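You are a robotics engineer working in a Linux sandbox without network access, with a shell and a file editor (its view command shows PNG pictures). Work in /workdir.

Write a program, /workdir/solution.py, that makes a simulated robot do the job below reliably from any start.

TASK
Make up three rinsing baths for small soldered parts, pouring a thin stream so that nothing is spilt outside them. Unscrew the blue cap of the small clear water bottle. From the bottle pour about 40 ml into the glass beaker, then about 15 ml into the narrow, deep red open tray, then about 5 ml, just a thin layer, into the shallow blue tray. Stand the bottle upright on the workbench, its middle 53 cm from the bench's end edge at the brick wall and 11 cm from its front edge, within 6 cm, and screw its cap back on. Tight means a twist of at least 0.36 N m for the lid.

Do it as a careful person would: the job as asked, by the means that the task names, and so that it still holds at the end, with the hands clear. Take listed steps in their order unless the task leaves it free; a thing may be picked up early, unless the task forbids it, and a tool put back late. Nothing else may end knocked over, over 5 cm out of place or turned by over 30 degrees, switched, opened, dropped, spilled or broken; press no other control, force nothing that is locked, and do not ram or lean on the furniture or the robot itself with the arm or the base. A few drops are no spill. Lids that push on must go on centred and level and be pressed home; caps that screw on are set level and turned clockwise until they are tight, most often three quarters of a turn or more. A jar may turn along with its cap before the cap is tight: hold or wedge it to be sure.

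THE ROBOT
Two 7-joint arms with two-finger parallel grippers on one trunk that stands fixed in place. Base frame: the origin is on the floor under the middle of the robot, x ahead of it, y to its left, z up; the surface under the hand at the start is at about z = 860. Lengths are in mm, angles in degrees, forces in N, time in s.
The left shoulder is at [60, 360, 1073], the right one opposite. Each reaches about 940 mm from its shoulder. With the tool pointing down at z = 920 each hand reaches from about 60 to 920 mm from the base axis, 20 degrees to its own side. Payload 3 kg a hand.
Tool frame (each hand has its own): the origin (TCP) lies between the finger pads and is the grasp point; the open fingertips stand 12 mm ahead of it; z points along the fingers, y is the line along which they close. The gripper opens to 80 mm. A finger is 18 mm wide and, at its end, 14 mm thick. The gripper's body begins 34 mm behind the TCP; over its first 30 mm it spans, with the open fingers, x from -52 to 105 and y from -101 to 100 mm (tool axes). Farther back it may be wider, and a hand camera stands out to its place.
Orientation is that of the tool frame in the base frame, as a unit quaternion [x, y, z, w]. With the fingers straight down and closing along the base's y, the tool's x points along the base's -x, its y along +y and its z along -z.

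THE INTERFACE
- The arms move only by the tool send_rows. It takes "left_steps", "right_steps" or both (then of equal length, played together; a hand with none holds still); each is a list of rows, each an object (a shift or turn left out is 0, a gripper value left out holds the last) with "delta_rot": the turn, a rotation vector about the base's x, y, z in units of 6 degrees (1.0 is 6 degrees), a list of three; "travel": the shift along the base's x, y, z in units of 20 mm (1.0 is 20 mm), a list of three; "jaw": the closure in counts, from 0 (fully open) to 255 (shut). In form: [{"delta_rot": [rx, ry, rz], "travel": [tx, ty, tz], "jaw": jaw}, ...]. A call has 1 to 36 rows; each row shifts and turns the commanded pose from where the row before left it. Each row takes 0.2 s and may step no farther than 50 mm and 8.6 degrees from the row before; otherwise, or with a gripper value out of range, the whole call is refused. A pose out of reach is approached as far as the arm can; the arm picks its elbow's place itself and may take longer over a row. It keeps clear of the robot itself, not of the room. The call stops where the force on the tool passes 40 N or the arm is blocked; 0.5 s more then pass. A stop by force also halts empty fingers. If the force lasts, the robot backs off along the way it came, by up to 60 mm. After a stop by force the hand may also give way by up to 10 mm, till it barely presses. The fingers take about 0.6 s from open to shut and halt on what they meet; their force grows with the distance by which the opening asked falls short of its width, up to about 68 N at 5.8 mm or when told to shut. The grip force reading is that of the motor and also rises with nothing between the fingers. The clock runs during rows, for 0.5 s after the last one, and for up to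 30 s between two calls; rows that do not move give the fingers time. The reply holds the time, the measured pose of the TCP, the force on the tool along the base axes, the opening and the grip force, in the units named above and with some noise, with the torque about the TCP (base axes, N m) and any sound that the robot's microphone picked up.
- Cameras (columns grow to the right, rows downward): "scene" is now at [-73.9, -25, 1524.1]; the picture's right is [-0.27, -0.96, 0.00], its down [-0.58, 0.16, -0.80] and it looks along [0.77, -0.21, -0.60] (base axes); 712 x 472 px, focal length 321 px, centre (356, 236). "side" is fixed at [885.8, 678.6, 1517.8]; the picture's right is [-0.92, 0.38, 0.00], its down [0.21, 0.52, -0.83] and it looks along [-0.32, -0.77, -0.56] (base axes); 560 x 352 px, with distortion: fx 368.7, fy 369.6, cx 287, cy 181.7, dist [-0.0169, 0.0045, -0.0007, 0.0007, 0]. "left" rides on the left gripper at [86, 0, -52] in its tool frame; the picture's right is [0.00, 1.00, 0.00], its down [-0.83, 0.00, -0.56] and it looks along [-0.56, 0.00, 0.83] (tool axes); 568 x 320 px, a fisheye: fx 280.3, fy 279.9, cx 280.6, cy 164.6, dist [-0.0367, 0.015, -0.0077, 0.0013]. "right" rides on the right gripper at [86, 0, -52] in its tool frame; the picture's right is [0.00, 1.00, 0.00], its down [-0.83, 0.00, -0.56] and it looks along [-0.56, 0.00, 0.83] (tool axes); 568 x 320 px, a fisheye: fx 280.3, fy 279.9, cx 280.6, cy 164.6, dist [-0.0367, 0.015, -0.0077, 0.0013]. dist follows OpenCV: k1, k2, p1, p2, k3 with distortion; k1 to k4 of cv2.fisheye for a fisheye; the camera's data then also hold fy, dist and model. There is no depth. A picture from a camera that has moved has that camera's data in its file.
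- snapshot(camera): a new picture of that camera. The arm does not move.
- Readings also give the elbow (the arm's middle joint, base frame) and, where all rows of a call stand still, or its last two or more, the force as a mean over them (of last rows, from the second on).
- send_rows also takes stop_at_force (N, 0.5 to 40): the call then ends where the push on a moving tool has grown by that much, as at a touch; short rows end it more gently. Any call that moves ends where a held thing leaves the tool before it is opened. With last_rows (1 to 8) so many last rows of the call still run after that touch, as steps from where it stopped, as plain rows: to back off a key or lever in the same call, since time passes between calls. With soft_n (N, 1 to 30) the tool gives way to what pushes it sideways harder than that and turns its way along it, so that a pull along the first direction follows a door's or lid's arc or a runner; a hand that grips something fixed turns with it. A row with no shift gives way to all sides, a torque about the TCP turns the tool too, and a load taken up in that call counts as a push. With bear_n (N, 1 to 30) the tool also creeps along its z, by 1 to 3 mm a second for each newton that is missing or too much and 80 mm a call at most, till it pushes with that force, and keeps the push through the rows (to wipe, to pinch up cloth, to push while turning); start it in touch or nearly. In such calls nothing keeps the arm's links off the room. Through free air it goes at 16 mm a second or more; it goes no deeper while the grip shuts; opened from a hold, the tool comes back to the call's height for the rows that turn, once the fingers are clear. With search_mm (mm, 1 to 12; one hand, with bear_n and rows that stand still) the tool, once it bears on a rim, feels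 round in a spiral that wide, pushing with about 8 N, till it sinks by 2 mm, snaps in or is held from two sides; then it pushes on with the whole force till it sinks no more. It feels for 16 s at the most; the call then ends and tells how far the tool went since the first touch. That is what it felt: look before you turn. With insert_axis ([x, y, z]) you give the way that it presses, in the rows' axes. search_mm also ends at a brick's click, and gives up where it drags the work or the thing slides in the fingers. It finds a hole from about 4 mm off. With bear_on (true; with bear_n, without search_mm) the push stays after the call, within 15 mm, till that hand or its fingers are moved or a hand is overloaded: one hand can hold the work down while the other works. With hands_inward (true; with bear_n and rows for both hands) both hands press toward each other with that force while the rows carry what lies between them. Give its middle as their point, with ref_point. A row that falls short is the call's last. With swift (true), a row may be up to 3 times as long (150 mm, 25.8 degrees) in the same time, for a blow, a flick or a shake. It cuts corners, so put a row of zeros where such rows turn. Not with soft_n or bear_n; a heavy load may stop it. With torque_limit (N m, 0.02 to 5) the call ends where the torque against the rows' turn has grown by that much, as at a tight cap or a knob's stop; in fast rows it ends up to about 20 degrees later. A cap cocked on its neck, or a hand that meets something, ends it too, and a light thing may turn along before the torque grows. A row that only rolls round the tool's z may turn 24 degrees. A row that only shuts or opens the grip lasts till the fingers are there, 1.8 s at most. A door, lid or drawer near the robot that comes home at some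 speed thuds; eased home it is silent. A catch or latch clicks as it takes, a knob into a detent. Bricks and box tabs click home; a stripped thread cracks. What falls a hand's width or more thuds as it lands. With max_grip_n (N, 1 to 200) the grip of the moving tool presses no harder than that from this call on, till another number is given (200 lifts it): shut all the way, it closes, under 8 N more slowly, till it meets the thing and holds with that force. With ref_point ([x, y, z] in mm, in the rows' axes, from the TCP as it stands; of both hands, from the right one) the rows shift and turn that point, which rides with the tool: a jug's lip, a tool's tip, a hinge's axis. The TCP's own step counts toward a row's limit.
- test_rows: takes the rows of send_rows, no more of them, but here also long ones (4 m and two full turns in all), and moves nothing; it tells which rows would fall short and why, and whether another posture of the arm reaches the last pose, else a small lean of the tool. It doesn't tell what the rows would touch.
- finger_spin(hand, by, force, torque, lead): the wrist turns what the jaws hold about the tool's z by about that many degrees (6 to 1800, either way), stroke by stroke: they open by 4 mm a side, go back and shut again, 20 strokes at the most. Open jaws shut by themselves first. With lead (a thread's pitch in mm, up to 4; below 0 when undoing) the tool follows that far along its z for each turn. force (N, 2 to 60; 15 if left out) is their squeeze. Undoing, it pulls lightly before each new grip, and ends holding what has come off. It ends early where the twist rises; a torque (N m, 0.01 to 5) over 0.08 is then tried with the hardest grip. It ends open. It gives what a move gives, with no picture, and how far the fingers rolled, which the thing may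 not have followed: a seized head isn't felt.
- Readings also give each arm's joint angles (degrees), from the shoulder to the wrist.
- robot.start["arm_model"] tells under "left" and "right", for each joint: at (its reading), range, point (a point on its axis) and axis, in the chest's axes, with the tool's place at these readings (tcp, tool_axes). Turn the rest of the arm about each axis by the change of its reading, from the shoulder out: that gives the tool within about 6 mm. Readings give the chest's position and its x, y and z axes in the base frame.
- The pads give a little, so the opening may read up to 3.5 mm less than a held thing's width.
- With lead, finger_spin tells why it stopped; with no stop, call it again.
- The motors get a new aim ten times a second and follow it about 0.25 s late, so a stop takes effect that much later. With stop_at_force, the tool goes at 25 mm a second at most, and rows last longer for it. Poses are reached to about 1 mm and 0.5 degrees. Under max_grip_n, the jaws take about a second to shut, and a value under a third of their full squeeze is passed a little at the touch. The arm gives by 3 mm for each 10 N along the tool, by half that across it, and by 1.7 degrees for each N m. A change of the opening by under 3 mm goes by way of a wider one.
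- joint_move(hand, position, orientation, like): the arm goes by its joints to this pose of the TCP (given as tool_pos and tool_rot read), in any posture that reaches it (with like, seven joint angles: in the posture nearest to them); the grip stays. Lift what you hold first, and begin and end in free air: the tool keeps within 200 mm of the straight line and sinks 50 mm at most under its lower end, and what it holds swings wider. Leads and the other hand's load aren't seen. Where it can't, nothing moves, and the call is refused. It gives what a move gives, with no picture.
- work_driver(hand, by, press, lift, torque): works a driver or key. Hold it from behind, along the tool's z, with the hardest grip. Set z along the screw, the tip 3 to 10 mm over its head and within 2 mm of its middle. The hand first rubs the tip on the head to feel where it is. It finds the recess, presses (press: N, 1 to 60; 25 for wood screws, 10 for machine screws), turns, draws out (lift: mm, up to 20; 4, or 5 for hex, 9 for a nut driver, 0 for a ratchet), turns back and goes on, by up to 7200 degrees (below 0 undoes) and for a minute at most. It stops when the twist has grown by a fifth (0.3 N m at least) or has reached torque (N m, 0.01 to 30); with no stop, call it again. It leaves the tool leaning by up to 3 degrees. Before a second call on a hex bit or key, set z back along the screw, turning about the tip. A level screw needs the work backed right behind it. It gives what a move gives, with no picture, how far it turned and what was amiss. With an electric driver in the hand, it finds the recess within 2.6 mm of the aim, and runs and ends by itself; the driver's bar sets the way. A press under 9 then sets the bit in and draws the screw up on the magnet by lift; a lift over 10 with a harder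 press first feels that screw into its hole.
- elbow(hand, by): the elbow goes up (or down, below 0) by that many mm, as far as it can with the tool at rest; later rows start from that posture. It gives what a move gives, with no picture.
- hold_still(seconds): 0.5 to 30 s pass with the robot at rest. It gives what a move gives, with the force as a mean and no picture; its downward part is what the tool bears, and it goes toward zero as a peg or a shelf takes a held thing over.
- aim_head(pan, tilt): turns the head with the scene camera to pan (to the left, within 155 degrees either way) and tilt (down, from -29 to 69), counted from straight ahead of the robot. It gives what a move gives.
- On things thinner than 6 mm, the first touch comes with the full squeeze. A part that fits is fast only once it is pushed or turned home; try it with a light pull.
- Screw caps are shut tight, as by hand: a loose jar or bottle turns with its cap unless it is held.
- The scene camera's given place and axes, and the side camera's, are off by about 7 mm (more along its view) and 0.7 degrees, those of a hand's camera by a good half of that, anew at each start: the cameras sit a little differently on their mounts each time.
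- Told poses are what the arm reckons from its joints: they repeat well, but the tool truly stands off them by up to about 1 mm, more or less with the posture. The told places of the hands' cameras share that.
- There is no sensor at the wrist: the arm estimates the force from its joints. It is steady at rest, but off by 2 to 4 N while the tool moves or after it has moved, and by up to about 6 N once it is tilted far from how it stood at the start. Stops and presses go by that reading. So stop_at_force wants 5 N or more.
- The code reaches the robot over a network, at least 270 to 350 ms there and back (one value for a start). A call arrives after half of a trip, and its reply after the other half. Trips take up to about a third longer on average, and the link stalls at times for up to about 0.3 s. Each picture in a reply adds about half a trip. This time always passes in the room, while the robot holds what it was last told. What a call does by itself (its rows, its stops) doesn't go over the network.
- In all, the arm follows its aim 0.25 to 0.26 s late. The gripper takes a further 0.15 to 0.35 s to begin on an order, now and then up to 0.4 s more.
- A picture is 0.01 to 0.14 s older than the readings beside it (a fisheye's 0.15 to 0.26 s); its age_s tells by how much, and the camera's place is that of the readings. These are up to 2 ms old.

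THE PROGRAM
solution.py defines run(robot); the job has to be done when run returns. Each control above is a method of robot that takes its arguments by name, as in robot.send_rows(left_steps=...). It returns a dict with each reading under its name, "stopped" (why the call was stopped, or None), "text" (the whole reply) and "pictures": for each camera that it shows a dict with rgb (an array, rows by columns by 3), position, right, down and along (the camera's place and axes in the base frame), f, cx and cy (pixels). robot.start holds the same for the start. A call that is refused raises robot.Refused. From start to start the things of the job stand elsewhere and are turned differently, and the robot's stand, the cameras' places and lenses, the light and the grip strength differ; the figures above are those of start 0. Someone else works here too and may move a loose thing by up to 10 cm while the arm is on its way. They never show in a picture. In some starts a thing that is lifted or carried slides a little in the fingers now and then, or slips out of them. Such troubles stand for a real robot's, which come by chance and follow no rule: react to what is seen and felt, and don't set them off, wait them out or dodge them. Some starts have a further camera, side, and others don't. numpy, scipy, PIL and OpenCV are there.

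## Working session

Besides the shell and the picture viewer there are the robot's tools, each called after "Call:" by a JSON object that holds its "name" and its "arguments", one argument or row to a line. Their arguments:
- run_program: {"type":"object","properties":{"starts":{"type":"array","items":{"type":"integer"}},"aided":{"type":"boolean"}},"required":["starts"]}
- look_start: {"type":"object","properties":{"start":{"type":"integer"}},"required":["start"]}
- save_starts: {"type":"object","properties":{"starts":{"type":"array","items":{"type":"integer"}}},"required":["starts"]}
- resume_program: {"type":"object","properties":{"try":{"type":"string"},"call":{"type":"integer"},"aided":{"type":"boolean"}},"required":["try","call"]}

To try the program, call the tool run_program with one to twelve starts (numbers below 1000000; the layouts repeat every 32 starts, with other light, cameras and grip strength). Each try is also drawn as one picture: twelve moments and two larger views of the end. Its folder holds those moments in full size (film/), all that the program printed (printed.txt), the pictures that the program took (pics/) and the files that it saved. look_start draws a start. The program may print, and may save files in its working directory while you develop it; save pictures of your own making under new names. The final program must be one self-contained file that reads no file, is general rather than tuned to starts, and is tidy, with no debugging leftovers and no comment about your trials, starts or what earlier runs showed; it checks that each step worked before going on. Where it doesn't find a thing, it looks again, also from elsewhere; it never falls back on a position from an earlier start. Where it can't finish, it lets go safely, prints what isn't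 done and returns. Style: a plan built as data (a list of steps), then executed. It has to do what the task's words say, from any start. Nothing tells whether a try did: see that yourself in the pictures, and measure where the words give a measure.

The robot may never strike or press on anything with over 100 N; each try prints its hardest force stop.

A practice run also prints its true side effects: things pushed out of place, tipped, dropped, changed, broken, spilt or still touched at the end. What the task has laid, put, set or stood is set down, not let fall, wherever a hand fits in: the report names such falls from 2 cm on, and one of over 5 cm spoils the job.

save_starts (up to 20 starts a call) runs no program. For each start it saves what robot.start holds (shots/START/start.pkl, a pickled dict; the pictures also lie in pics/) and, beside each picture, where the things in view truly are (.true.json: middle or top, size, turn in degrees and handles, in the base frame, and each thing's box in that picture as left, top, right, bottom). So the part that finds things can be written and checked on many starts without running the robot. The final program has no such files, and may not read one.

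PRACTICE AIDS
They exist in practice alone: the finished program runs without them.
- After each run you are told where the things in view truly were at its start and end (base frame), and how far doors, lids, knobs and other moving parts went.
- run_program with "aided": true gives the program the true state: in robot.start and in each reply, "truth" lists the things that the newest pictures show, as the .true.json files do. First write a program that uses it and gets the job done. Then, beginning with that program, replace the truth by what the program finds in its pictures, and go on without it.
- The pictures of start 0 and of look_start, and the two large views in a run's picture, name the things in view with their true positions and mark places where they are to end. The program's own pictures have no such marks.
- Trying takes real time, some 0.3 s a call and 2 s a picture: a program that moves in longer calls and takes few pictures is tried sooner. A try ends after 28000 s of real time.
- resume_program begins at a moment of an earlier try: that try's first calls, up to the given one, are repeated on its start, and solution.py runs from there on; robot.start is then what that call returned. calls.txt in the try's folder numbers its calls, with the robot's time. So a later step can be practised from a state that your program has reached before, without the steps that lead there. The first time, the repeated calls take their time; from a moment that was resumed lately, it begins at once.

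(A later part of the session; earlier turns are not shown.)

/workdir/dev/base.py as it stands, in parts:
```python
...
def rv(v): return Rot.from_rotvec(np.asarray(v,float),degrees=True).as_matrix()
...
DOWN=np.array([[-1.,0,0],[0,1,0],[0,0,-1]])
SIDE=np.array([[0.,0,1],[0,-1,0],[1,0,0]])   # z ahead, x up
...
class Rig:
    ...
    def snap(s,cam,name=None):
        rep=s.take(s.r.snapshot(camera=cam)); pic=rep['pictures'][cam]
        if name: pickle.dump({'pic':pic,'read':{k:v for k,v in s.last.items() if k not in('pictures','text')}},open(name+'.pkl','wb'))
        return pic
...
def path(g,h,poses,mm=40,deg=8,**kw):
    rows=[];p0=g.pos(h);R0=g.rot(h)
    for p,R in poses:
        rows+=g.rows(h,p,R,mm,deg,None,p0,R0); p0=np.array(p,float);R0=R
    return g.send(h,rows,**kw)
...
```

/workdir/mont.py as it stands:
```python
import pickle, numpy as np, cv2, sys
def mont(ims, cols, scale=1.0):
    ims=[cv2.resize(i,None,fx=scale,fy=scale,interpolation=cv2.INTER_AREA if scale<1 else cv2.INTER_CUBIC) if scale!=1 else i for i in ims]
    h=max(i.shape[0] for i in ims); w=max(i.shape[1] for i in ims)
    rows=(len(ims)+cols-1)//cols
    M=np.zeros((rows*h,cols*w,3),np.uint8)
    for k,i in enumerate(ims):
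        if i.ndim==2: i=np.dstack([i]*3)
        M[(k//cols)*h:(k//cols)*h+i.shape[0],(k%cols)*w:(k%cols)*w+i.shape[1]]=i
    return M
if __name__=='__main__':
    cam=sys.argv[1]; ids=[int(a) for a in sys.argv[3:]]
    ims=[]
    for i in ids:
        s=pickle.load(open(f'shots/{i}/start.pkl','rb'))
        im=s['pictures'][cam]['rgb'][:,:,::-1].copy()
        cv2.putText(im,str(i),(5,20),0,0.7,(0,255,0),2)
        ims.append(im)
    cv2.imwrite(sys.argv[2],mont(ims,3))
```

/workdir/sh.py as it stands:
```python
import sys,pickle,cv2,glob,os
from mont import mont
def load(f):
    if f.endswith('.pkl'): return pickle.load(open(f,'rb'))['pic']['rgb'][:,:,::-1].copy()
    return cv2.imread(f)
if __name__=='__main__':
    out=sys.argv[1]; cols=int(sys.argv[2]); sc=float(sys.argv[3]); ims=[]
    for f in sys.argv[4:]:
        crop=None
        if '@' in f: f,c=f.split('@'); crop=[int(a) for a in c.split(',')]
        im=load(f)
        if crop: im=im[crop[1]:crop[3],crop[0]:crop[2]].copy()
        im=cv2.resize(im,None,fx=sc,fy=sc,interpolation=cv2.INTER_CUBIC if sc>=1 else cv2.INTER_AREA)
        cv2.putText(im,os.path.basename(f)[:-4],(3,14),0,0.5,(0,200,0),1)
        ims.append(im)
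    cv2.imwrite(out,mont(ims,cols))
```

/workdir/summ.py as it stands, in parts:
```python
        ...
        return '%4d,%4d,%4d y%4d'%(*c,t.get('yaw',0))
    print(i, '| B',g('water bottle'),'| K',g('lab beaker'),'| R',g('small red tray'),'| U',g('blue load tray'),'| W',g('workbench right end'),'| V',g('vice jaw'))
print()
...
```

View /workdir/v/a.png

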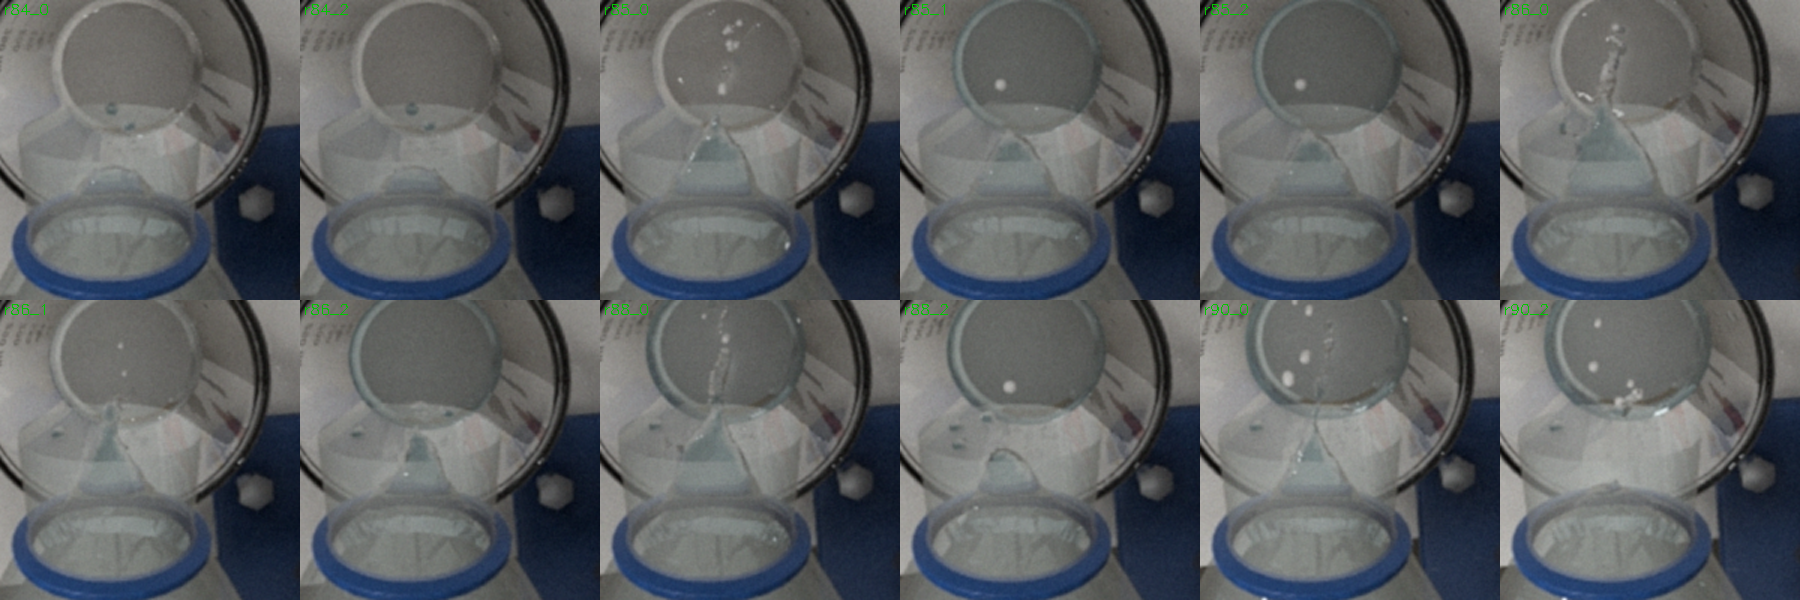

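View /workdir/v/b.png

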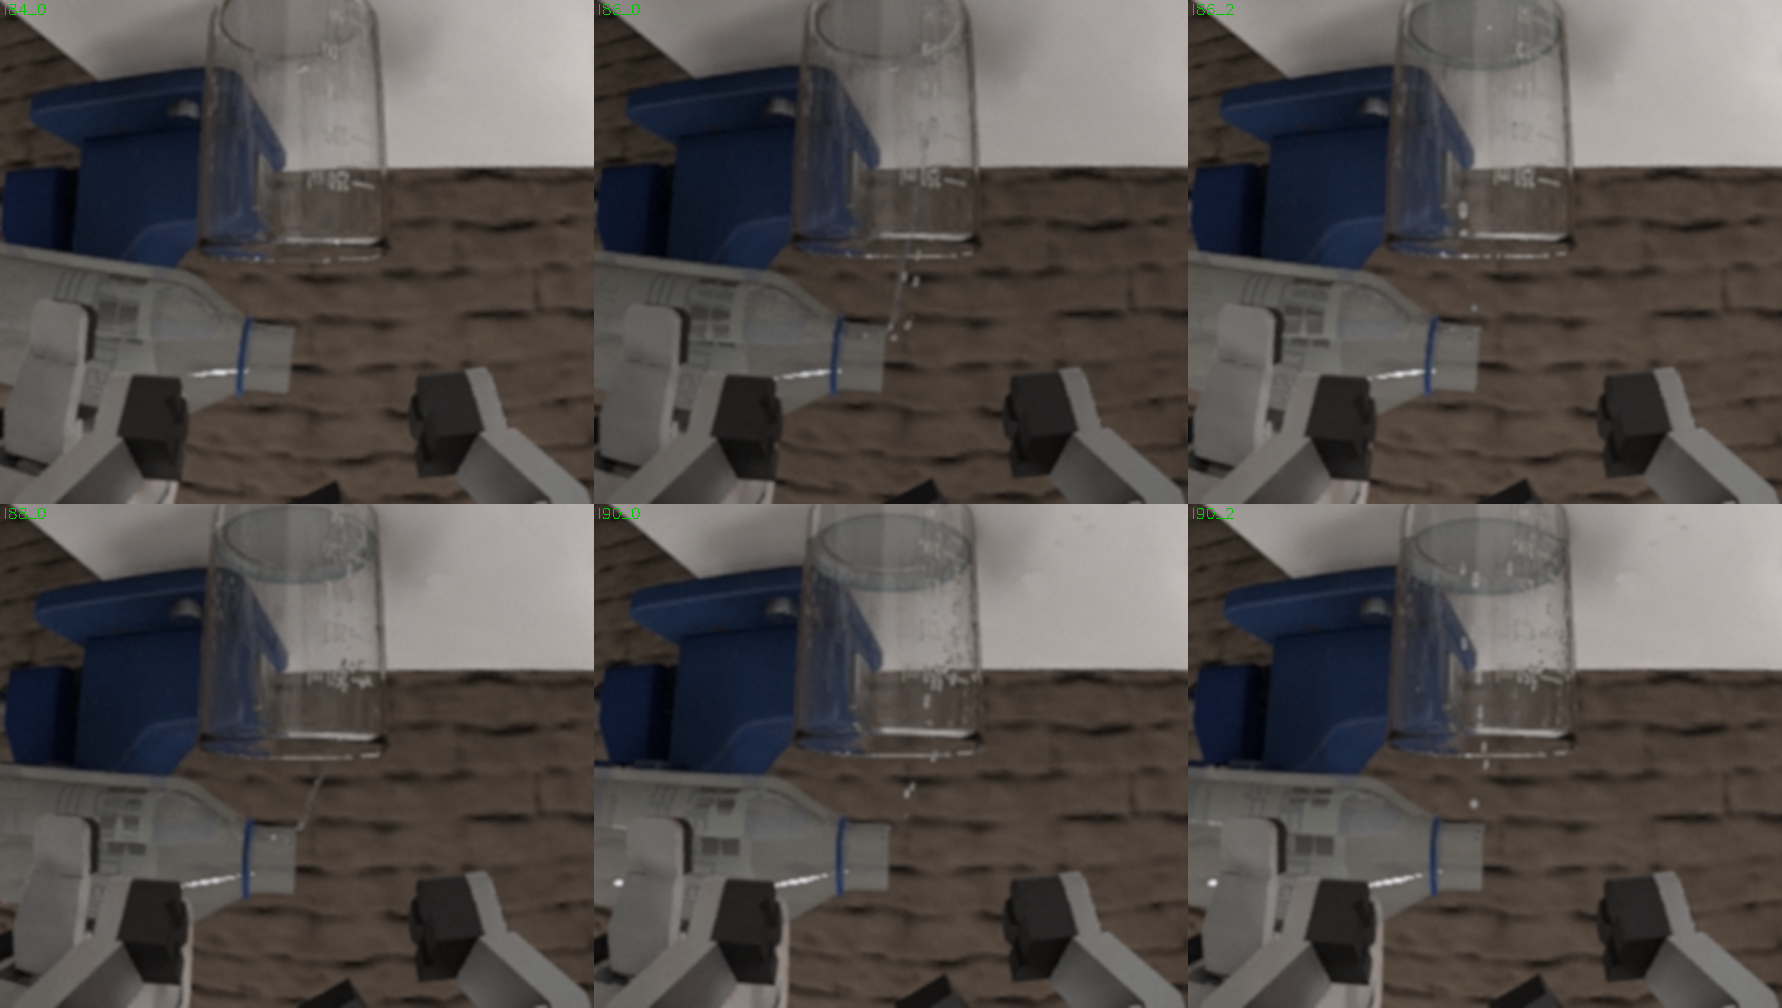

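```bash
cd /workdir
cat > dev/cam.py <<'E'
import numpy as np, cv2, pickle, json, glob
class Cam:
    def __init__(s,pic,dp=(0,0,0),dr=(0,0,0)):
        s.pic=pic; s.rgb=pic['rgb']; s.R=np.array([pic['right'],pic['down'],pic['along']],float)
        s.p=np.array(pic['position'],float)+s.R.T@np.array(dp,float)
        s.R=cv2.Rodrigues(np.radians(np.array(dr,float)))[0]@s.R
        s.f=np.array([pic['f'],pic.get('fy',pic['f'])]); s.c=np.array([pic['cx'],pic['cy']])
        s.model=pic.get('model'); s.k=np.array(pic.get('dist',[0,0,0,0,0]),float)
    def px(s,P):
        X=(np.asarray(P,float)-s.p)@s.R.T
        if s.model=='fisheye':
            r=np.hypot(X[...,0],X[...,1])+1e-9; t=np.arctan2(r,X[...,2]); t2=t*t
            d=t*(1+t2*(s.k[0]+t2*(s.k[1]+t2*(s.k[2]+t2*s.k[3]))))
            u=X[...,:2]*(d/r)[...,None]
        else:
            u=X[...,:2]/X[...,2:]; r2=(u*u).sum(-1,keepdims=True); u=u*(1+s.k[0]*r2+s.k[1]*r2*r2)
        return u*s.f+s.c
    def ray(s,uv):
        u=(np.asarray(uv,float)-s.c)/s.f
        if s.model=='fisheye':
            d=np.linalg.norm(u,axis=-1)+1e-9; t=d.copy()
            for _ in range(8):
                t2=t*t; t=d/(1+t2*(s.k[0]+t2*(s.k[1]+t2*(s.k[2]+t2*s.k[3]))))
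            X=np.concatenate([u*(np.sin(t)/d)[...,None],np.cos(t)[...,None]],-1)
        else:
            v=u.copy()
            for _ in range(5):
                r2=(v*v).sum(-1,keepdims=True); v=u/(1+s.k[0]*r2+s.k[1]*r2*r2)
            X=np.concatenate([v,np.ones_like(v[...,:1])],-1); X/=np.linalg.norm(X,axis=-1,keepdims=True)
        return X@s.R
    def hit(s,uv,z):
        d=s.ray(uv); return s.p+d*((z-s.p[2])/d[...,2])[...,None]
    def warp(s,P):
        m=s.px(P).astype(np.float32); return cv2.remap(s.rgb,m[...,0],m[...,1],cv2.INTER_CUBIC)
def plane(o,u,v,nu,nv):
    a,b=np.meshgrid(np.arange(nu),np.arange(nv)); return np.array(o,float)+a[...,None]*np.array(u,float)+b[...,None]*np.array(v,float)
def start(i): return pickle.load(open(f'shots/{i}/start.pkl','rb'))
def truth(i):
    T={}
    for f in glob.glob(f'shots/{i%32}/pics/*.true.json'):
        for t in json.load(open(f))['things']: T[t['name']]=t
    return T
def tri(*obs):
    A=np.zeros((3,3));b=np.zeros(3)
    for c,uv in obs:
        d=c.ray(np.array(uv,float)); M=np.eye(3)-np.outer(d,d); A+=M;b+=M@c.p
    return np.linalg.solve(A,b)
E
cat > t1.py <<'E'
import sys; sys.path.insert(0,'dev')
from cam import *
from mont import mont
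# bench-frame top views averaged over starts at several heights; sharp at the true height
ims=[]
for z in (860,950,990):
    acc=[]
    for i in range(40):
        s=start(i); W=truth(i)['workbench right end']['top']; fx,ey=W[0]-190,W[1]-330
        c=Cam(s['pictures']['right'])
        acc.append(c.warp(plane([fx+550,ey+350,z],[0,-1,0],[-1,0,0],550,750)))
    im=np.median(acc,0).astype(np.uint8)[:,:,::-1].copy()
    for x in range(-200,600,100): cv2.line(im,(0,550-x),(8,550-x),(0,0,255)); cv2.putText(im,str(x),(10,554-x),0,0.4,(0,0,255))
    for y in range(-200,400,100): cv2.line(im,(350-y,0),(350-y,750),(0,160,0)); cv2.putText(im,str(y),(350-y,12),0,0.4,(0,0,255))
    ims.append(im)
cv2.imwrite('v/a.png',mont(ims,3))
# wall distance: photo-consistency on planes y = ey - d
for d in range(0,260,20):
    acc=[]
    for i in range(40):
        s=start(i); W=truth(i)['workbench right end']['top']; fx,ey=W[0]-190,W[1]-330
        c=Cam(s['pictures']['right']); im=c.warp(plane([fx+0,ey-d,1060],[2,0,0],[0,0,-2],150,60)).astype(float).mean(2)
        im=im-cv2.GaussianBlur(im,(0,0),8); acc.append(im/(im.std()+1e-6))
    print(d,np.mean(acc,0).std().round(3))
E
python3 t1.py
```

```text
0 0.17
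20 0.164
40 0.16
60 0.157
80 0.176
100 0.176
120 0.17
140 0.238
160 0.271
180 0.314
200 0.371
220 0.425
240 0.461
```

View /workdir/v/a.png

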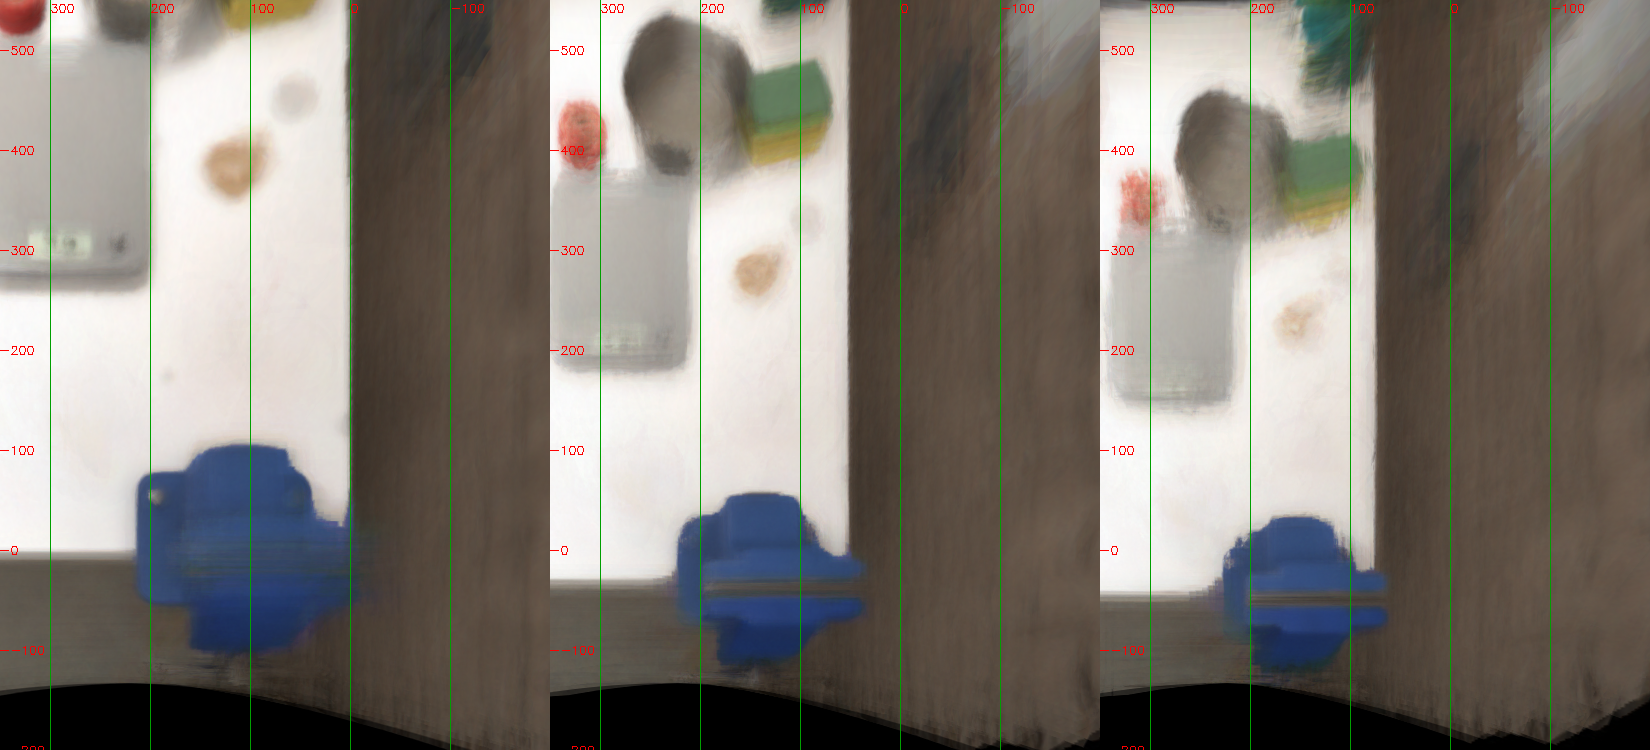

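```bash
cd /workdir; cat > t1.py <<'E'
import sys; sys.path.insert(0,'dev')
from cam import *
from mont import mont
acc=[]
for i in range(40):
    s=start(i); W=truth(i)['workbench right end']['top']; fx,ey=W[0]-190,W[1]-330
    c=Cam(s['pictures']['scene'])
    acc.append(c.warp(plane([fx+550,ey+350,0],[0,-1,0],[-1,0,0],700,650)))
im=np.median(acc,0).astype(np.uint8)[:,:,::-1].copy()
for y in range(-300,400,100): cv2.line(im,(350-y,0),(350-y,750),(0,160,0)); cv2.putText(im,str(y),(350-y,12),0,0.4,(0,0,255))
ims=[im]
# bottle side views on its mid plane
for f,o,u in (('runs/004_start0/b1.pkl',[768,103+40,1020],[0,-.25,0]),('runs/004_start0/a9.pkl',[768-40,103,1020],[.25,0,0]),('runs/007_start0/a3.pkl',[767.5,103+40,1020],[0,-.25,0])):
    c=Cam(pickle.load(open(f,'rb'))['pic']); print(c.p)
    im=c.warp(plane(o,u,[0,0,-.25],320,660))[:,:,::-1].copy()
    for z in range(0,160,10): cv2.line(im,(0,(160-z)*4),(12,(160-z)*4),(0,0,255)); cv2.putText(im,str(z),(14,(160-z)*4+4),0,0.4,(0,0,255))
    for y in range(-30,40,10): cv2.line(im,(160+y*4,0),(160+y*4,12),(0,0,255))
    ims.append(im)
M=np.zeros((660,700+960,3),np.uint8); M[:650,:700]=ims[0]; M[:,700:]=np.hstack(ims[1:])
cv2.imwrite('v/a.png',M)
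E
python3 t1.py; R=runs; python3 sh.py v/b.png 2 3 $R/004_start0/b1.pkl@110,220,460,320 $R/007_start0/a2.pkl@110,220,460,320 shots/4/pics/000_right.png@110,220,460,320 shots/30/pics/000_left.png@110,220,460,320
```

```text
[ 607.9  103.2 1016.9]
[738.6 361.2 943.2]
[ 715.8  103.8 1023.2]
```

View /workdir/v/a.png

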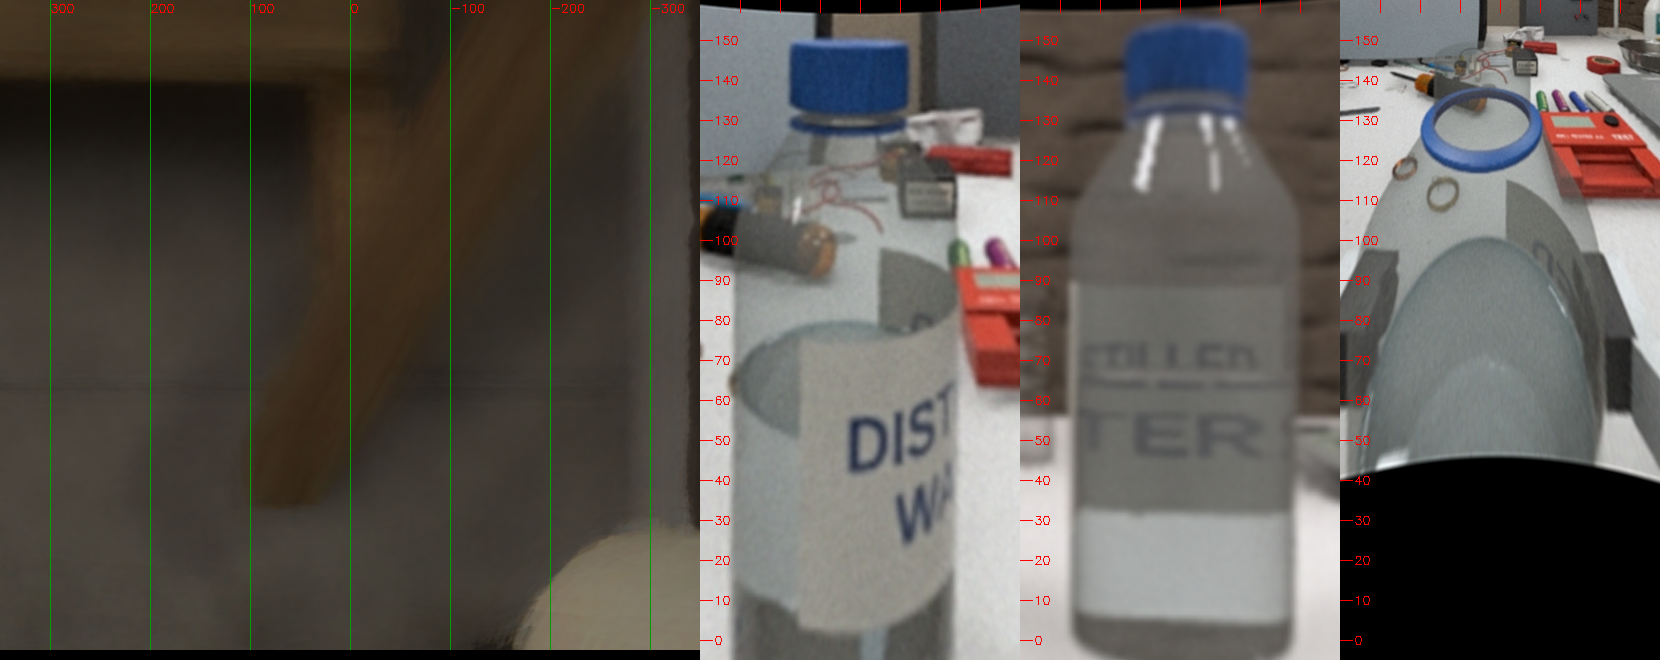

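View /workdir/v/b.png

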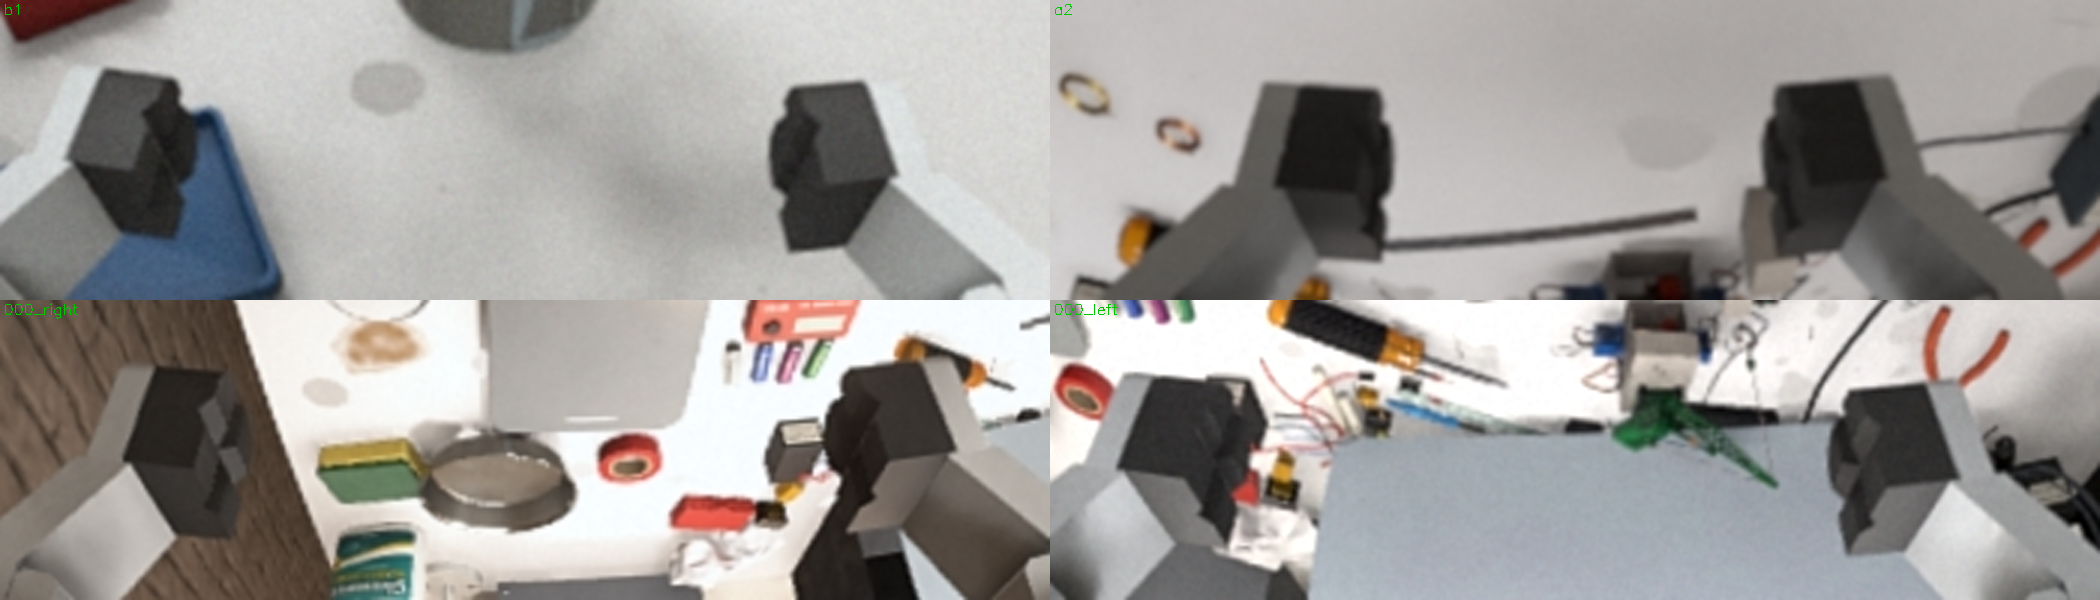

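```bash
cd /workdir
mkdir -p src; cat > src/p1_core.py <<'E'
import math

import cv2
import numpy as np
from scipy import ndimage
from scipy.optimize import least_squares
from scipy.spatial.transform import Rotation, Slerp

# ---------------------------------------------------------------- geometry (mm, degrees)

BENCH_Z = 860.0
UP = np.array([0.0, 0.0, 1.0])
DOWN = np.array([[-1.0, 0, 0], [0, 1, 0], [0, 0, -1]])   # fingers down, camera towards the robot
LEVEL = np.array([[0.0, 0, 1], [0, -1, 0], [1, 0, 0]])   # fingers ahead, camera on top


class Failed(Exception):
    """A step cannot be finished."""


def unit(v):
    v = np.asarray(v, float)
    return v / np.linalg.norm(v, axis=-1, keepdims=True)


def turn(axis, degrees):
    return Rotation.from_rotvec(unit(axis) * degrees, degrees=True).as_matrix()


def yaw(degrees):
    return turn(UP, degrees)


def pitch(degrees):
    return turn([0, 1, 0], degrees)


def heading(v):
    return math.degrees(math.atan2(v[1], v[0]))


def wrap(degrees, period=360.0):
    return (degrees + period / 2) % period - period / 2


def on_bench(xy, height=0.0):
    return np.array([xy[0], xy[1], BENCH_Z + height])


def rotation_between(a, b):
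    return Rotation.from_matrix(b @ a.T).as_rotvec(degrees=True)


def circle(radius, z=0.0, n=48):
    a = np.linspace(0, 2 * np.pi, n, endpoint=False)
    return np.stack([radius * np.cos(a), radius * np.sin(a), np.full(n, float(z))], -1)


def resample(poses, mm, degrees, ease=True):
    """Poses along a path, at most mm and degrees apart, in pieces that fit one call each."""
    places = np.array([p for p, _ in poses], float)
    turns = Rotation.from_matrix([r for _, r in poses])
    steps = np.maximum(np.linalg.norm(np.diff(places, axis=0), axis=1) / mm,
                       np.degrees((turns[1:] * turns[:-1].inv()).magnitude()) / degrees)
    along = np.r_[0.0, np.cumsum(steps + 1e-6)]
    between = Slerp(along, turns)
    count = math.ceil(along[-1] / 32)
    length = along[-1] / count
    rows = math.ceil(length - 1e-3) + (3 if ease and length > 1 else 0)
    speed = np.ones(max(rows, 1))
    if ease and length > 1:
        speed = np.minimum(1.0, np.minimum(np.arange(rows) + 1, rows - np.arange(rows)) / 3)
    pieces = []
    for k in range(count):
        s = np.minimum((k + np.cumsum(speed) / speed.sum()) * length, along[-1])
        xyz = np.stack([np.interp(s, along, c) for c in places.T], -1)
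        pieces.append(list(zip(xyz, between(s).as_matrix())))
    return pieces


# ---------------------------------------------------------------- the robot

class Link:
    """The robot's controls, and the newest value of each reading."""

    def __init__(self, robot):
        self.robot = robot
        self.now = dict(robot.start)

    def call(self, control, **arguments):
        reply = getattr(self.robot, control)(**arguments)
        self.now.update(reply)
        return reply

    def wait(self, seconds):
        return self.call("hold_still", seconds=float(np.clip(seconds, 0.5, 30)))


class Arm:
    """One arm: its readings, the pose it was last told, and its moves."""

    def __init__(self, link, name):
        self.link, self.name = link, name
        self.side = 1 if name == "left" else -1
        model = link.now["arm_model"][name]
        self.shoulder = np.array(link.now["chest position"]) + model["point"][0]
        self.aim = self.pose

    def reading(self, what):
        return np.array(self.link.now[f"{self.name}_{what}"], float)

    @property
    def pose(self):
        return self.reading("tool_pos"), Rotation.from_quat(self.reading("tool_rot")).as_matrix()

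    @property
    def opening(self):
        return float(self.reading("grip_width"))

    @staticmethod
    def rows(start, poses):
        rows = []
        for place, rot in poses:
            rows.append({"travel": ((place - start[0]) / 20).tolist(),
                         "delta_rot": (rotation_between(start[1], rot) / 6).tolist()})
            start = (place, rot)
        return rows

    def send(self, poses, opening=None, **options):
        """One call through these poses. Returns why it was stopped, or None."""
        rows = self.rows(self.aim, poses)
        if opening is not None:
            rows[0]["jaw"] = int(round(255 * (1 - opening / 80)))
        stopped = self.link.call("send_rows", **{f"{self.name}_steps": rows}, **options)["stopped"]
        self.aim = self.pose if stopped else poses[-1]
        return stopped

    def follow(self, poses, mm=45.0, degrees=8.0, ease=True, **options):
        """Goes along a path. Returns why it was stopped, or None."""
        for piece in resample([self.aim] + list(poses), mm, degrees, ease):
            stopped = self.send(piece, **options)
            if stopped:
                return stopped
        return None

    def go(self, *poses, **options):
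        """Goes along a path through free air, and has to arrive."""
        stopped = self.follow(poses, **options)
        if stopped:
            raise Failed(f"the {self.name} arm was stopped on its way: {stopped}")
        place, rot = self.pose
        if (np.linalg.norm(place - self.aim[0]) > 8
                or np.linalg.norm(rotation_between(rot, self.aim[1])) > 4):
            self.aim = self.pose
            raise Failed(f"the {self.name} arm did not get where it was sent")

    def shifted(self, by):
        return self.aim[0] + np.asarray(by, float), self.aim[1]

    def reach(self, place, rot, mm=0.4, degrees=0.3):
        """Takes out what the measured pose still lacks of a pose that is near."""
        for _ in range(3):
            here, turned = self.pose
            if (np.linalg.norm(place - here) < mm
                    and np.linalg.norm(rotation_between(turned, rot)) < degrees):
                return
            self.go((self.aim[0] + place - here, rot @ turned.T @ self.aim[1]), mm=8, degrees=3)

    def can_follow(self, poses):
        rows = self.rows(self.aim, poses)
        reply = self.link.call("test_rows", **{f"{self.name}_steps": rows})
        return not any("fall short" in key for key in reply)

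    def open(self, opening=80.0):
        self.send([self.aim], opening=opening)

    def grip(self, force):
        self.send([self.aim], opening=0.0, max_grip_n=force)
        return self.opening
E
cat > dev/dbg.py <<'E'
import pickle
def short(a,tag=''):
    n=a.link.now;h=a.name
    print(tag,h,n[h+'_tool_pos'],n[h+'_tool_rot'],n[h+'_joint angles'],'F',n[h+'_wrist_force'],n[h+'_moment'],'w',n[h+'_grip_width'],n[h+'_grasp_force'],'t',n['time_s'])
def snap(link,cam,name):
    rep=link.call('snapshot',camera=cam); pic=rep['pictures'][cam]
    pickle.dump({'pic':pic,'read':{k:v for k,v in link.now.items() if k not in('pictures','text')}},open(name+'.pkl','wb'))
    return pic
def T(link,name):
    for t in link.now.get('truth') or []:
        if t['name']==name: return t
E
cat > dev/e5.py <<'E'
def run(robot):
    k=Link(robot); L=Arm(k,'left'); R=Arm(k,'right')
    B=np.array(T(k,'water bottle')['centre'][:2]); W=T(k,'workbench right end')['top']; fx,ey=W[0]-190,W[1]-330
    print(k.call('test_rows',left_steps=[{'travel':[1,0,0]}])['text'])
    L.go((np.array([450,450,1250.]),DOWN))
    Rg=yaw(-8)@LEVEL
    R.go((np.array([560,-170,1130.]),turn([1,0,-1],-90)@DOWN),(on_bench(B,170)-130*Rg[:,2],Rg)); short(R)
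    R.go((on_bench(B,63)-90*Rg[:,2],Rg)); snap(k,'right','pre')
    R.go((on_bench(B,63),Rg),mm=15); R.reach(on_bench(B,63),Rg); snap(k,'right','at'); print(R.grip(50)); short(R); snap(k,'right','held')
    L.go((on_bench(B,260),yaw(-48)@DOWN),opening=44); snap(k,'left','above')
    z=148
    L.go((on_bench(B,z),yaw(-48)@DOWN),mm=15); L.reach(on_bench(B,z),yaw(-48)@DOWN); short(L)
    for i in range(8):
        L.grip(45); short(L,'grip')
        s=L.follow([(on_bench(B,z+0.67),yaw(32)@DOWN)],degrees=8); z+=0.67; short(L,s); short(R)
        snap(k,'right','u%d'%i); print(T(k,'lid'),T(k,'water bottle')['yaw'])
        if i>=2:
            s=L.follow([L.shifted([0,0,8])],mm=2,stop_at_force=8); short(L,('pull',s))
            if not s: break
            L.go((on_bench(B,z),yaw(32)@DOWN))
        L.open(40); L.go((on_bench(B,z),yaw(-48)@DOWN))
    L.go(L.shifted([0,0,40]),mm=10); snap(k,'right','open'); snap(k,'left','capheld')
    P=[fx+90,400]
    L.go((on_bench(P,200),DOWN)); L.go((on_bench(P,25),DOWN)); print(L.follow([L.shifted([0,0,-20])],mm=3,stop_at_force=6)); short(L)
    L.open(50); L.go(L.shifted([0,0,100])); snap(k,'left','capdown'); L.go((np.array([450,450,1250.]),DOWN))
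E
cat src/p1_core.py dev/dbg.py dev/e5.py > solution.py
```

```text
(no output)
```

Call:
{"name": "run_program", "arguments": {
  "starts": [30],
  "aided": true
}}

```text
start 30: the program crashed; ended at 25 s after 13 calls; force stops 0; side effects: water bottle is still touched; picture: runs/009_start30/film.png
truly, at the start (base frame, mm): water bottle middle [695.0, -93.0, 934.0], turned -101.0 degrees; lab beaker middle [721.0, -211.0, 907.0], turned -122.0 degrees; small red tray middle [629.0, 146.0, 870.0], turned 87.0 degrees; blue load tray middle [753.0, 7.0, 864.0], turned 47.0 degrees; workbench right end top [730.0, -170.0, 860.0], turned -90.0 degrees; lid middle [695.0, -93.0, 1003.0], turned -101.0 degrees; vice jaw middle [494.0, -370.0, 930.0], slid to 0.0 (shut 0.0, open 80.0); vice screw bar middle [420.0, -370.0, 906.0], turned to 0.0 degrees (shut 0.0, open 200.0)
truly, at the end (base frame, mm): water bottle middle [695.0, -93.0, 934.0], turned -101.0 degrees; lab beaker middle [721.0, -211.0, 907.0], turned -122.0 degrees; small red tray middle [629.0, 146.0, 870.0], turned 87.0 degrees; blue load tray middle [753.0, 7.0, 864.0], turned 47.0 degrees; lid middle [695.0, -93.0, 1003.0], turned -101.0 degrees; cell tester middle [865.0, -45.0, 871.0], turned -90.0 degrees; test button middle [885.0, -72.0, 884.0], slid to -0.0 (shut 0.0, open 3.0); parts scale tare button middle [829.0, -265.0, 879.0], slid to -0.0 (shut 0.0, open 2.0); brass wire coil middle [830.0, 94.0, 862.0], turned 130.0 degrees; parts scale middle [915.0, -210.0, 869.0], turned -90.0 degrees; AA cell middle [946.0, -64.0, 867.0], turned 4.0 degrees; AA cell middle [950.0, -90.0, 867.0], turned 9.0 degrees; AA cell middle [950.0, -38.0, 867.0], turned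 -1.0 degrees; AA cell middle [946.0, -12.0, 867.0], turned -6.0 degrees; copper wire coil middle [853.0, 132.0, 862.0], turned 90.0 degrees; vice jaw middle [494.0, -370.0, 930.0], slid to 0.0 (shut 0.0, open 80.0)
truly, parts that move: vice jaw slides from 0 (shut) to 80 (open) mm: 0 at the start, 0 to 0 on the way, 0 at the end; vice screw bar turns from 0 (shut) to 200 (open) degrees: 0 at the start, 0 to 0 on the way, 0 at the end; test button slides from 0 (shut) to 3 (open) mm: -0 at the start, -0 to -0 on the way, -0 at the end; parts scale tare button slides from 0 (shut) to 2 (open) mm: -0 at the start, -0 to -0 on the way, -0 at the end
every row is in reach
 right [565.9, -74.8, 1029.6] [0.705, -0.05, 0.705, 0.05] [19.9, 7.0, 23.2, 139.4, -125.0, 71.2, -29.1] F [-1.9, 3.2, -1.8] [-0.22, 0.0, -0.63] w 80.0 0.0 t 8.8
54.9
 right [694.9, -93.4, 923.8] [0.706, -0.047, 0.706, 0.047] [17.5, 32.8, 14.9, 118.8, -140.4, 71.8, -24.5] F [-2.1, 5.7, -2.6] [-0.29, -0.02, -1.07] w 54.9 50.8 t 19.6
Traceback (most recent call last):
  File "solution.py", line 200, in run
    L.go((on_bench(B,260),yaw(-48)@DOWN),opening=44); snap(k,'left','above')
    ~~~~^^^^^^^^^^^^^^^^^^^^^^^^^^^^^^^^^^^^^^^^^^^^
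  File "solution.py", line 155, in go
    raise Failed(f"the {self.name} arm did not get where it was sent")
<run_path>.Failed: the left arm did not get where it was sent
```

```bash
cd /workdir; R=runs/009_start30; ls $R/film; python3 sh.py v/a.png 3 0.9 $R/pre.pkl $R/held.pkl $R/film/11*
```

```text
00_0s.png
01_0s.png
02_9s.png
03_9s.png
04_9s.png
05_14s.png
06_14s.png
07_20s.png
08_20s.png
09_20s.png
10_25s.png
11_25s.png
```

View /workdir/v/a.png

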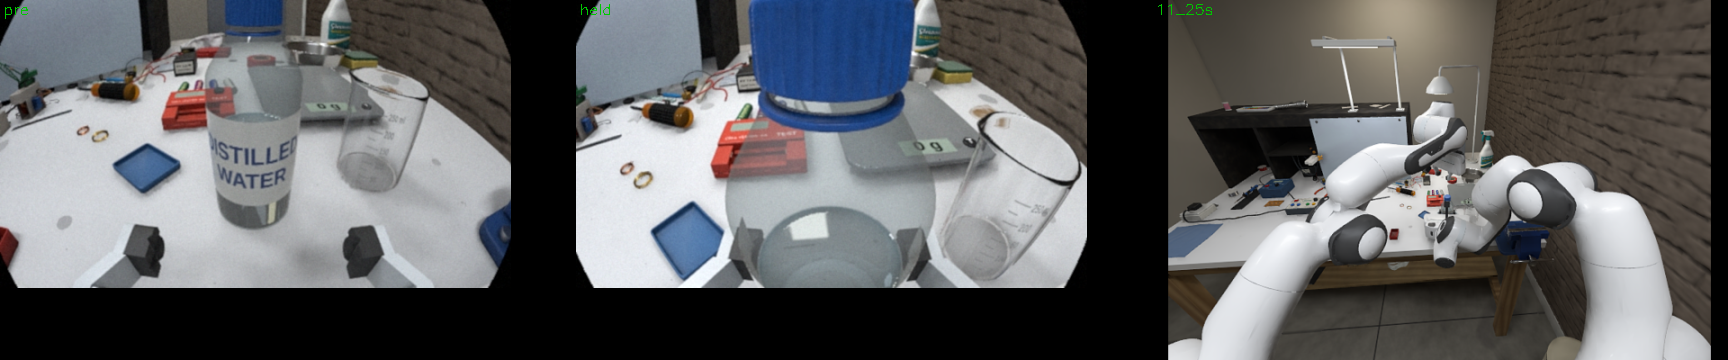

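```bash
cd /workdir; tail -3 runs/009_start30/calls.txt; python3 - <<'E'
s=open('dev/e5.py').read()
a=s.index("    B=np.array"); b=s.index("    z=148")
s=s[:a]+"    B=np.array([695,-93.]); fx,ey=540,-500\n    L.go((on_bench(B+[-100,100],260),yaw(-48)@DOWN),(on_bench(B,185),yaw(-48)@DOWN),opening=44); snap(k,'left','above')\n"+s[b:]
s=s.replace("(on_bench(P,200),DOWN))","(on_bench(B+[-50,150],200),yaw(20)@DOWN),(on_bench(P,200),DOWN))")
open('dev/e5b.py','w').write(s)
E
cat src/p1_core.py dev/dbg.py dev/e5b.py > solution.py
```

```text
11 19.6 s send_rows
12 19.9 s snapshot
13 24.4 s send_rows
```

Call:
{"name": "resume_program", "arguments": {
  "try": "009_start30",
  "call": 12,
  "aided": true
}}

```text
start 30: the program ran to its end; ended at 95 s after 37 calls; force stops 0; side effects: water bottle is still touched; picture: runs/010_start30/film.png
truly, at the start (base frame, mm): water bottle middle [695.0, -93.0, 934.0], turned -101.0 degrees; lab beaker middle [721.0, -211.0, 907.0], turned -122.0 degrees; small red tray middle [629.0, 146.0, 870.0], turned 87.0 degrees; blue load tray middle [753.0, 7.0, 864.0], turned 47.0 degrees; workbench right end top [730.0, -170.0, 860.0], turned -90.0 degrees; lid middle [695.0, -93.0, 1003.0], turned -101.0 degrees; vice jaw middle [494.0, -370.0, 930.0], slid to 0.0 (shut 0.0, open 80.0); vice screw bar middle [420.0, -370.0, 906.0], turned to 0.0 degrees (shut 0.0, open 200.0)
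truly, at the end (base frame, mm): water bottle middle [695.0, -93.0, 935.0], turned -101.0 degrees; lab beaker middle [721.0, -211.0, 907.0], turned -122.0 degrees; small red tray middle [629.0, 146.0, 870.0], turned 87.0 degrees; blue load tray middle [753.0, 7.0, 864.0], turned 47.0 degrees; cell tester middle [865.0, -45.0, 871.0], turned -90.0 degrees; test button middle [885.0, -72.0, 884.0], slid to -0.0 (shut 0.0, open 3.0); parts scale tare button middle [829.0, -265.0, 879.0], slid to -0.0 (shut 0.0, open 2.0); brass wire coil middle [830.0, 94.0, 862.0], turned 130.0 degrees; parts scale middle [915.0, -210.0, 869.0], turned -90.0 degrees; AA cell middle [946.0, -64.0, 867.0], turned 4.0 degrees; AA cell middle [950.0, -90.0, 867.0], turned 9.0 degrees; AA cell middle [950.0, -38.0, 867.0], turned -1.0 degrees; AA cell middle [946.0, -12.0, 867.0], turned -6.0 degrees; copper wire coil middle [853.0, 132.0, 862.0], turned 90.0 degrees; vice jaw middle [494.0, -370.0, 930.0], slid to 0.0 (shut 0.0, open 80.0); big flat screwdriver middle [980.0, 152.0, 875.0], turned 63.0 degrees
truly, parts that move: vice jaw slides from 0 (shut) to 80 (open) mm: 0 at the start, 0 to 0 on the way, 0 at the end; vice screw bar turns from 0 (shut) to 200 (open) degrees: 0 at the start, 0 to 0 on the way, 0 at the end; test button slides from 0 (shut) to 3 (open) mm: -0 at the start, -0 to -0 on the way, -0 at the end; parts scale tare button slides from 0 (shut) to 2 (open) mm: -0 at the start, -0 to -0 on the way, -0 at the end
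.0] [34.3, 52.1, 2.4, 47.9, -2.0, 80.2, 68.1] F [-0.3, -1.0, 0.1] [0.08, -0.13, 0.02] w 28.5 34.8 t 47.6
 right [694.8, -93.3, 923.8] [0.706, -0.046, 0.706, 0.046] [17.5, 32.8, 14.9, 118.8, -140.4, 71.8, -24.5] F [-2.2, 5.5, -2.1] [-0.26, 0.11, -0.91] w 54.9 49.8 t 47.6
{'name': 'lid', 'centre': [695.0, -93.0, 1005.0], 'size': [30.0, 30.0, 16.0], 'yaw': 59.0, 'tilt': 0, 'foot_top_z': [997.0, 1013.0]} -101.0
grip left [695.0, -93.2, 1009.6] [0.407, 0.913, 0.002, 0.0] [29.3, 52.6, 13.0, 47.9, -10.6, 80.4, -9.0] F [0.4, -0.2, 0.3] [-0.05, -0.1, 0.05] w 28.8 34.2 t 55.2
None left [695.1, -92.8, 1010.5] [-0.275, 0.961, 0.002, -0.001] [34.6, 52.2, 1.8, 47.5, -1.5, 80.4, 67.9] F [-0.2, 0.1, -0.2] [-0.04, -0.04, 0.02] w 28.8 34.7 t 58.6
 right [694.8, -93.5, 923.8] [0.706, -0.047, 0.706, 0.047] [17.5, 32.8, 14.9, 118.8, -140.4, 71.8, -24.5] F [-2.3, 2.9, -2.8] [-0.2, 0.04, -0.7] w 54.9 50.3 t 58.6
{'name': 'lid', 'centre': [695.0, -93.0, 1006.0], 'size': [30.0, 30.0, 16.0], 'yaw': 139.0, 'tilt': 0, 'foot_top_z': [998.0, 1014.0]} -101.0
('pull', "stopped in row 6 (left hand): the force on the tool changed by as much as was asked; the commanded pose now lies on the row's line, as far along as the tool got") left [695.8, -92.6, 1013.0] [-0.275, 0.961, 0.001, 0.0] [34.6, 52.4, 1.8, 46.9, -1.5, 80.9, 67.9] F [-0.1, -0.8, -2.8] [0.1, -0.06, 0.07] w 28.8 34.8 t 61.2
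grip left [694.5, -93.5, 1009.9] [0.405, 0.914, 0.002, 0.0] [29.6, 52.4, 12.5, 48.1, -10.2, 80.3, -8.8] F [1.2, 1.5, 0.2] [0.06, -0.05, -0.07] w 28.8 38.3 t 69.4
None left [694.4, -93.1, 1010.6] [-0.277, 0.961, 0.001, 0.001] [35.0, 51.8, 1.2, 48.3, -1.3, 79.9, 68.1] F [0.1, 0.1, 0.4] [-0.07, -0.07, -0.06] w 28.8 37.4 t 72.9
 right [695.6, -93.3, 925.6] [0.705, -0.048, 0.706, 0.046] [17.5, 32.6, 14.9, 118.8, -140.3, 71.7, -24.5] F [-2.4, 3.3, -4.4] [-0.19, 0.0, -0.86] w 54.9 50.0 t 72.9
{'name': 'lid', 'centre': [695.0, -94.0, 1008.0], 'size': [30.0, 30.0, 16.0], 'yaw': -142.0, 'tilt': 1, 'foot_top_z': [1000.0, 1017.0]} -101.0
('pull', None) left [694.1, -93.3, 1018.7] [-0.276, 0.961, 0.001, 0.001] [35.0, 51.9, 1.2, 47.0, -1.3, 81.2, 68.1] F [0.5, -0.3, -0.8] [0.05, 0.04, 0.04] w 28.8 37.5 t 75.7
stopped in row 9 (left hand): the force on the tool changed by as much as was asked; the commanded pose now lies on the row's line, as far along as the tool got
 left [629.3, 399.4, 872.4] [-0.001, 1.0, 0.001, 0.002] [4.1, 20.8, -7.9, 123.1, 4.7, 36.2, -7.0] F [0.0, -0.8, -0.7] [-0.04, -0.03, 0.03] w 28.8 37.3 t 87.7
```

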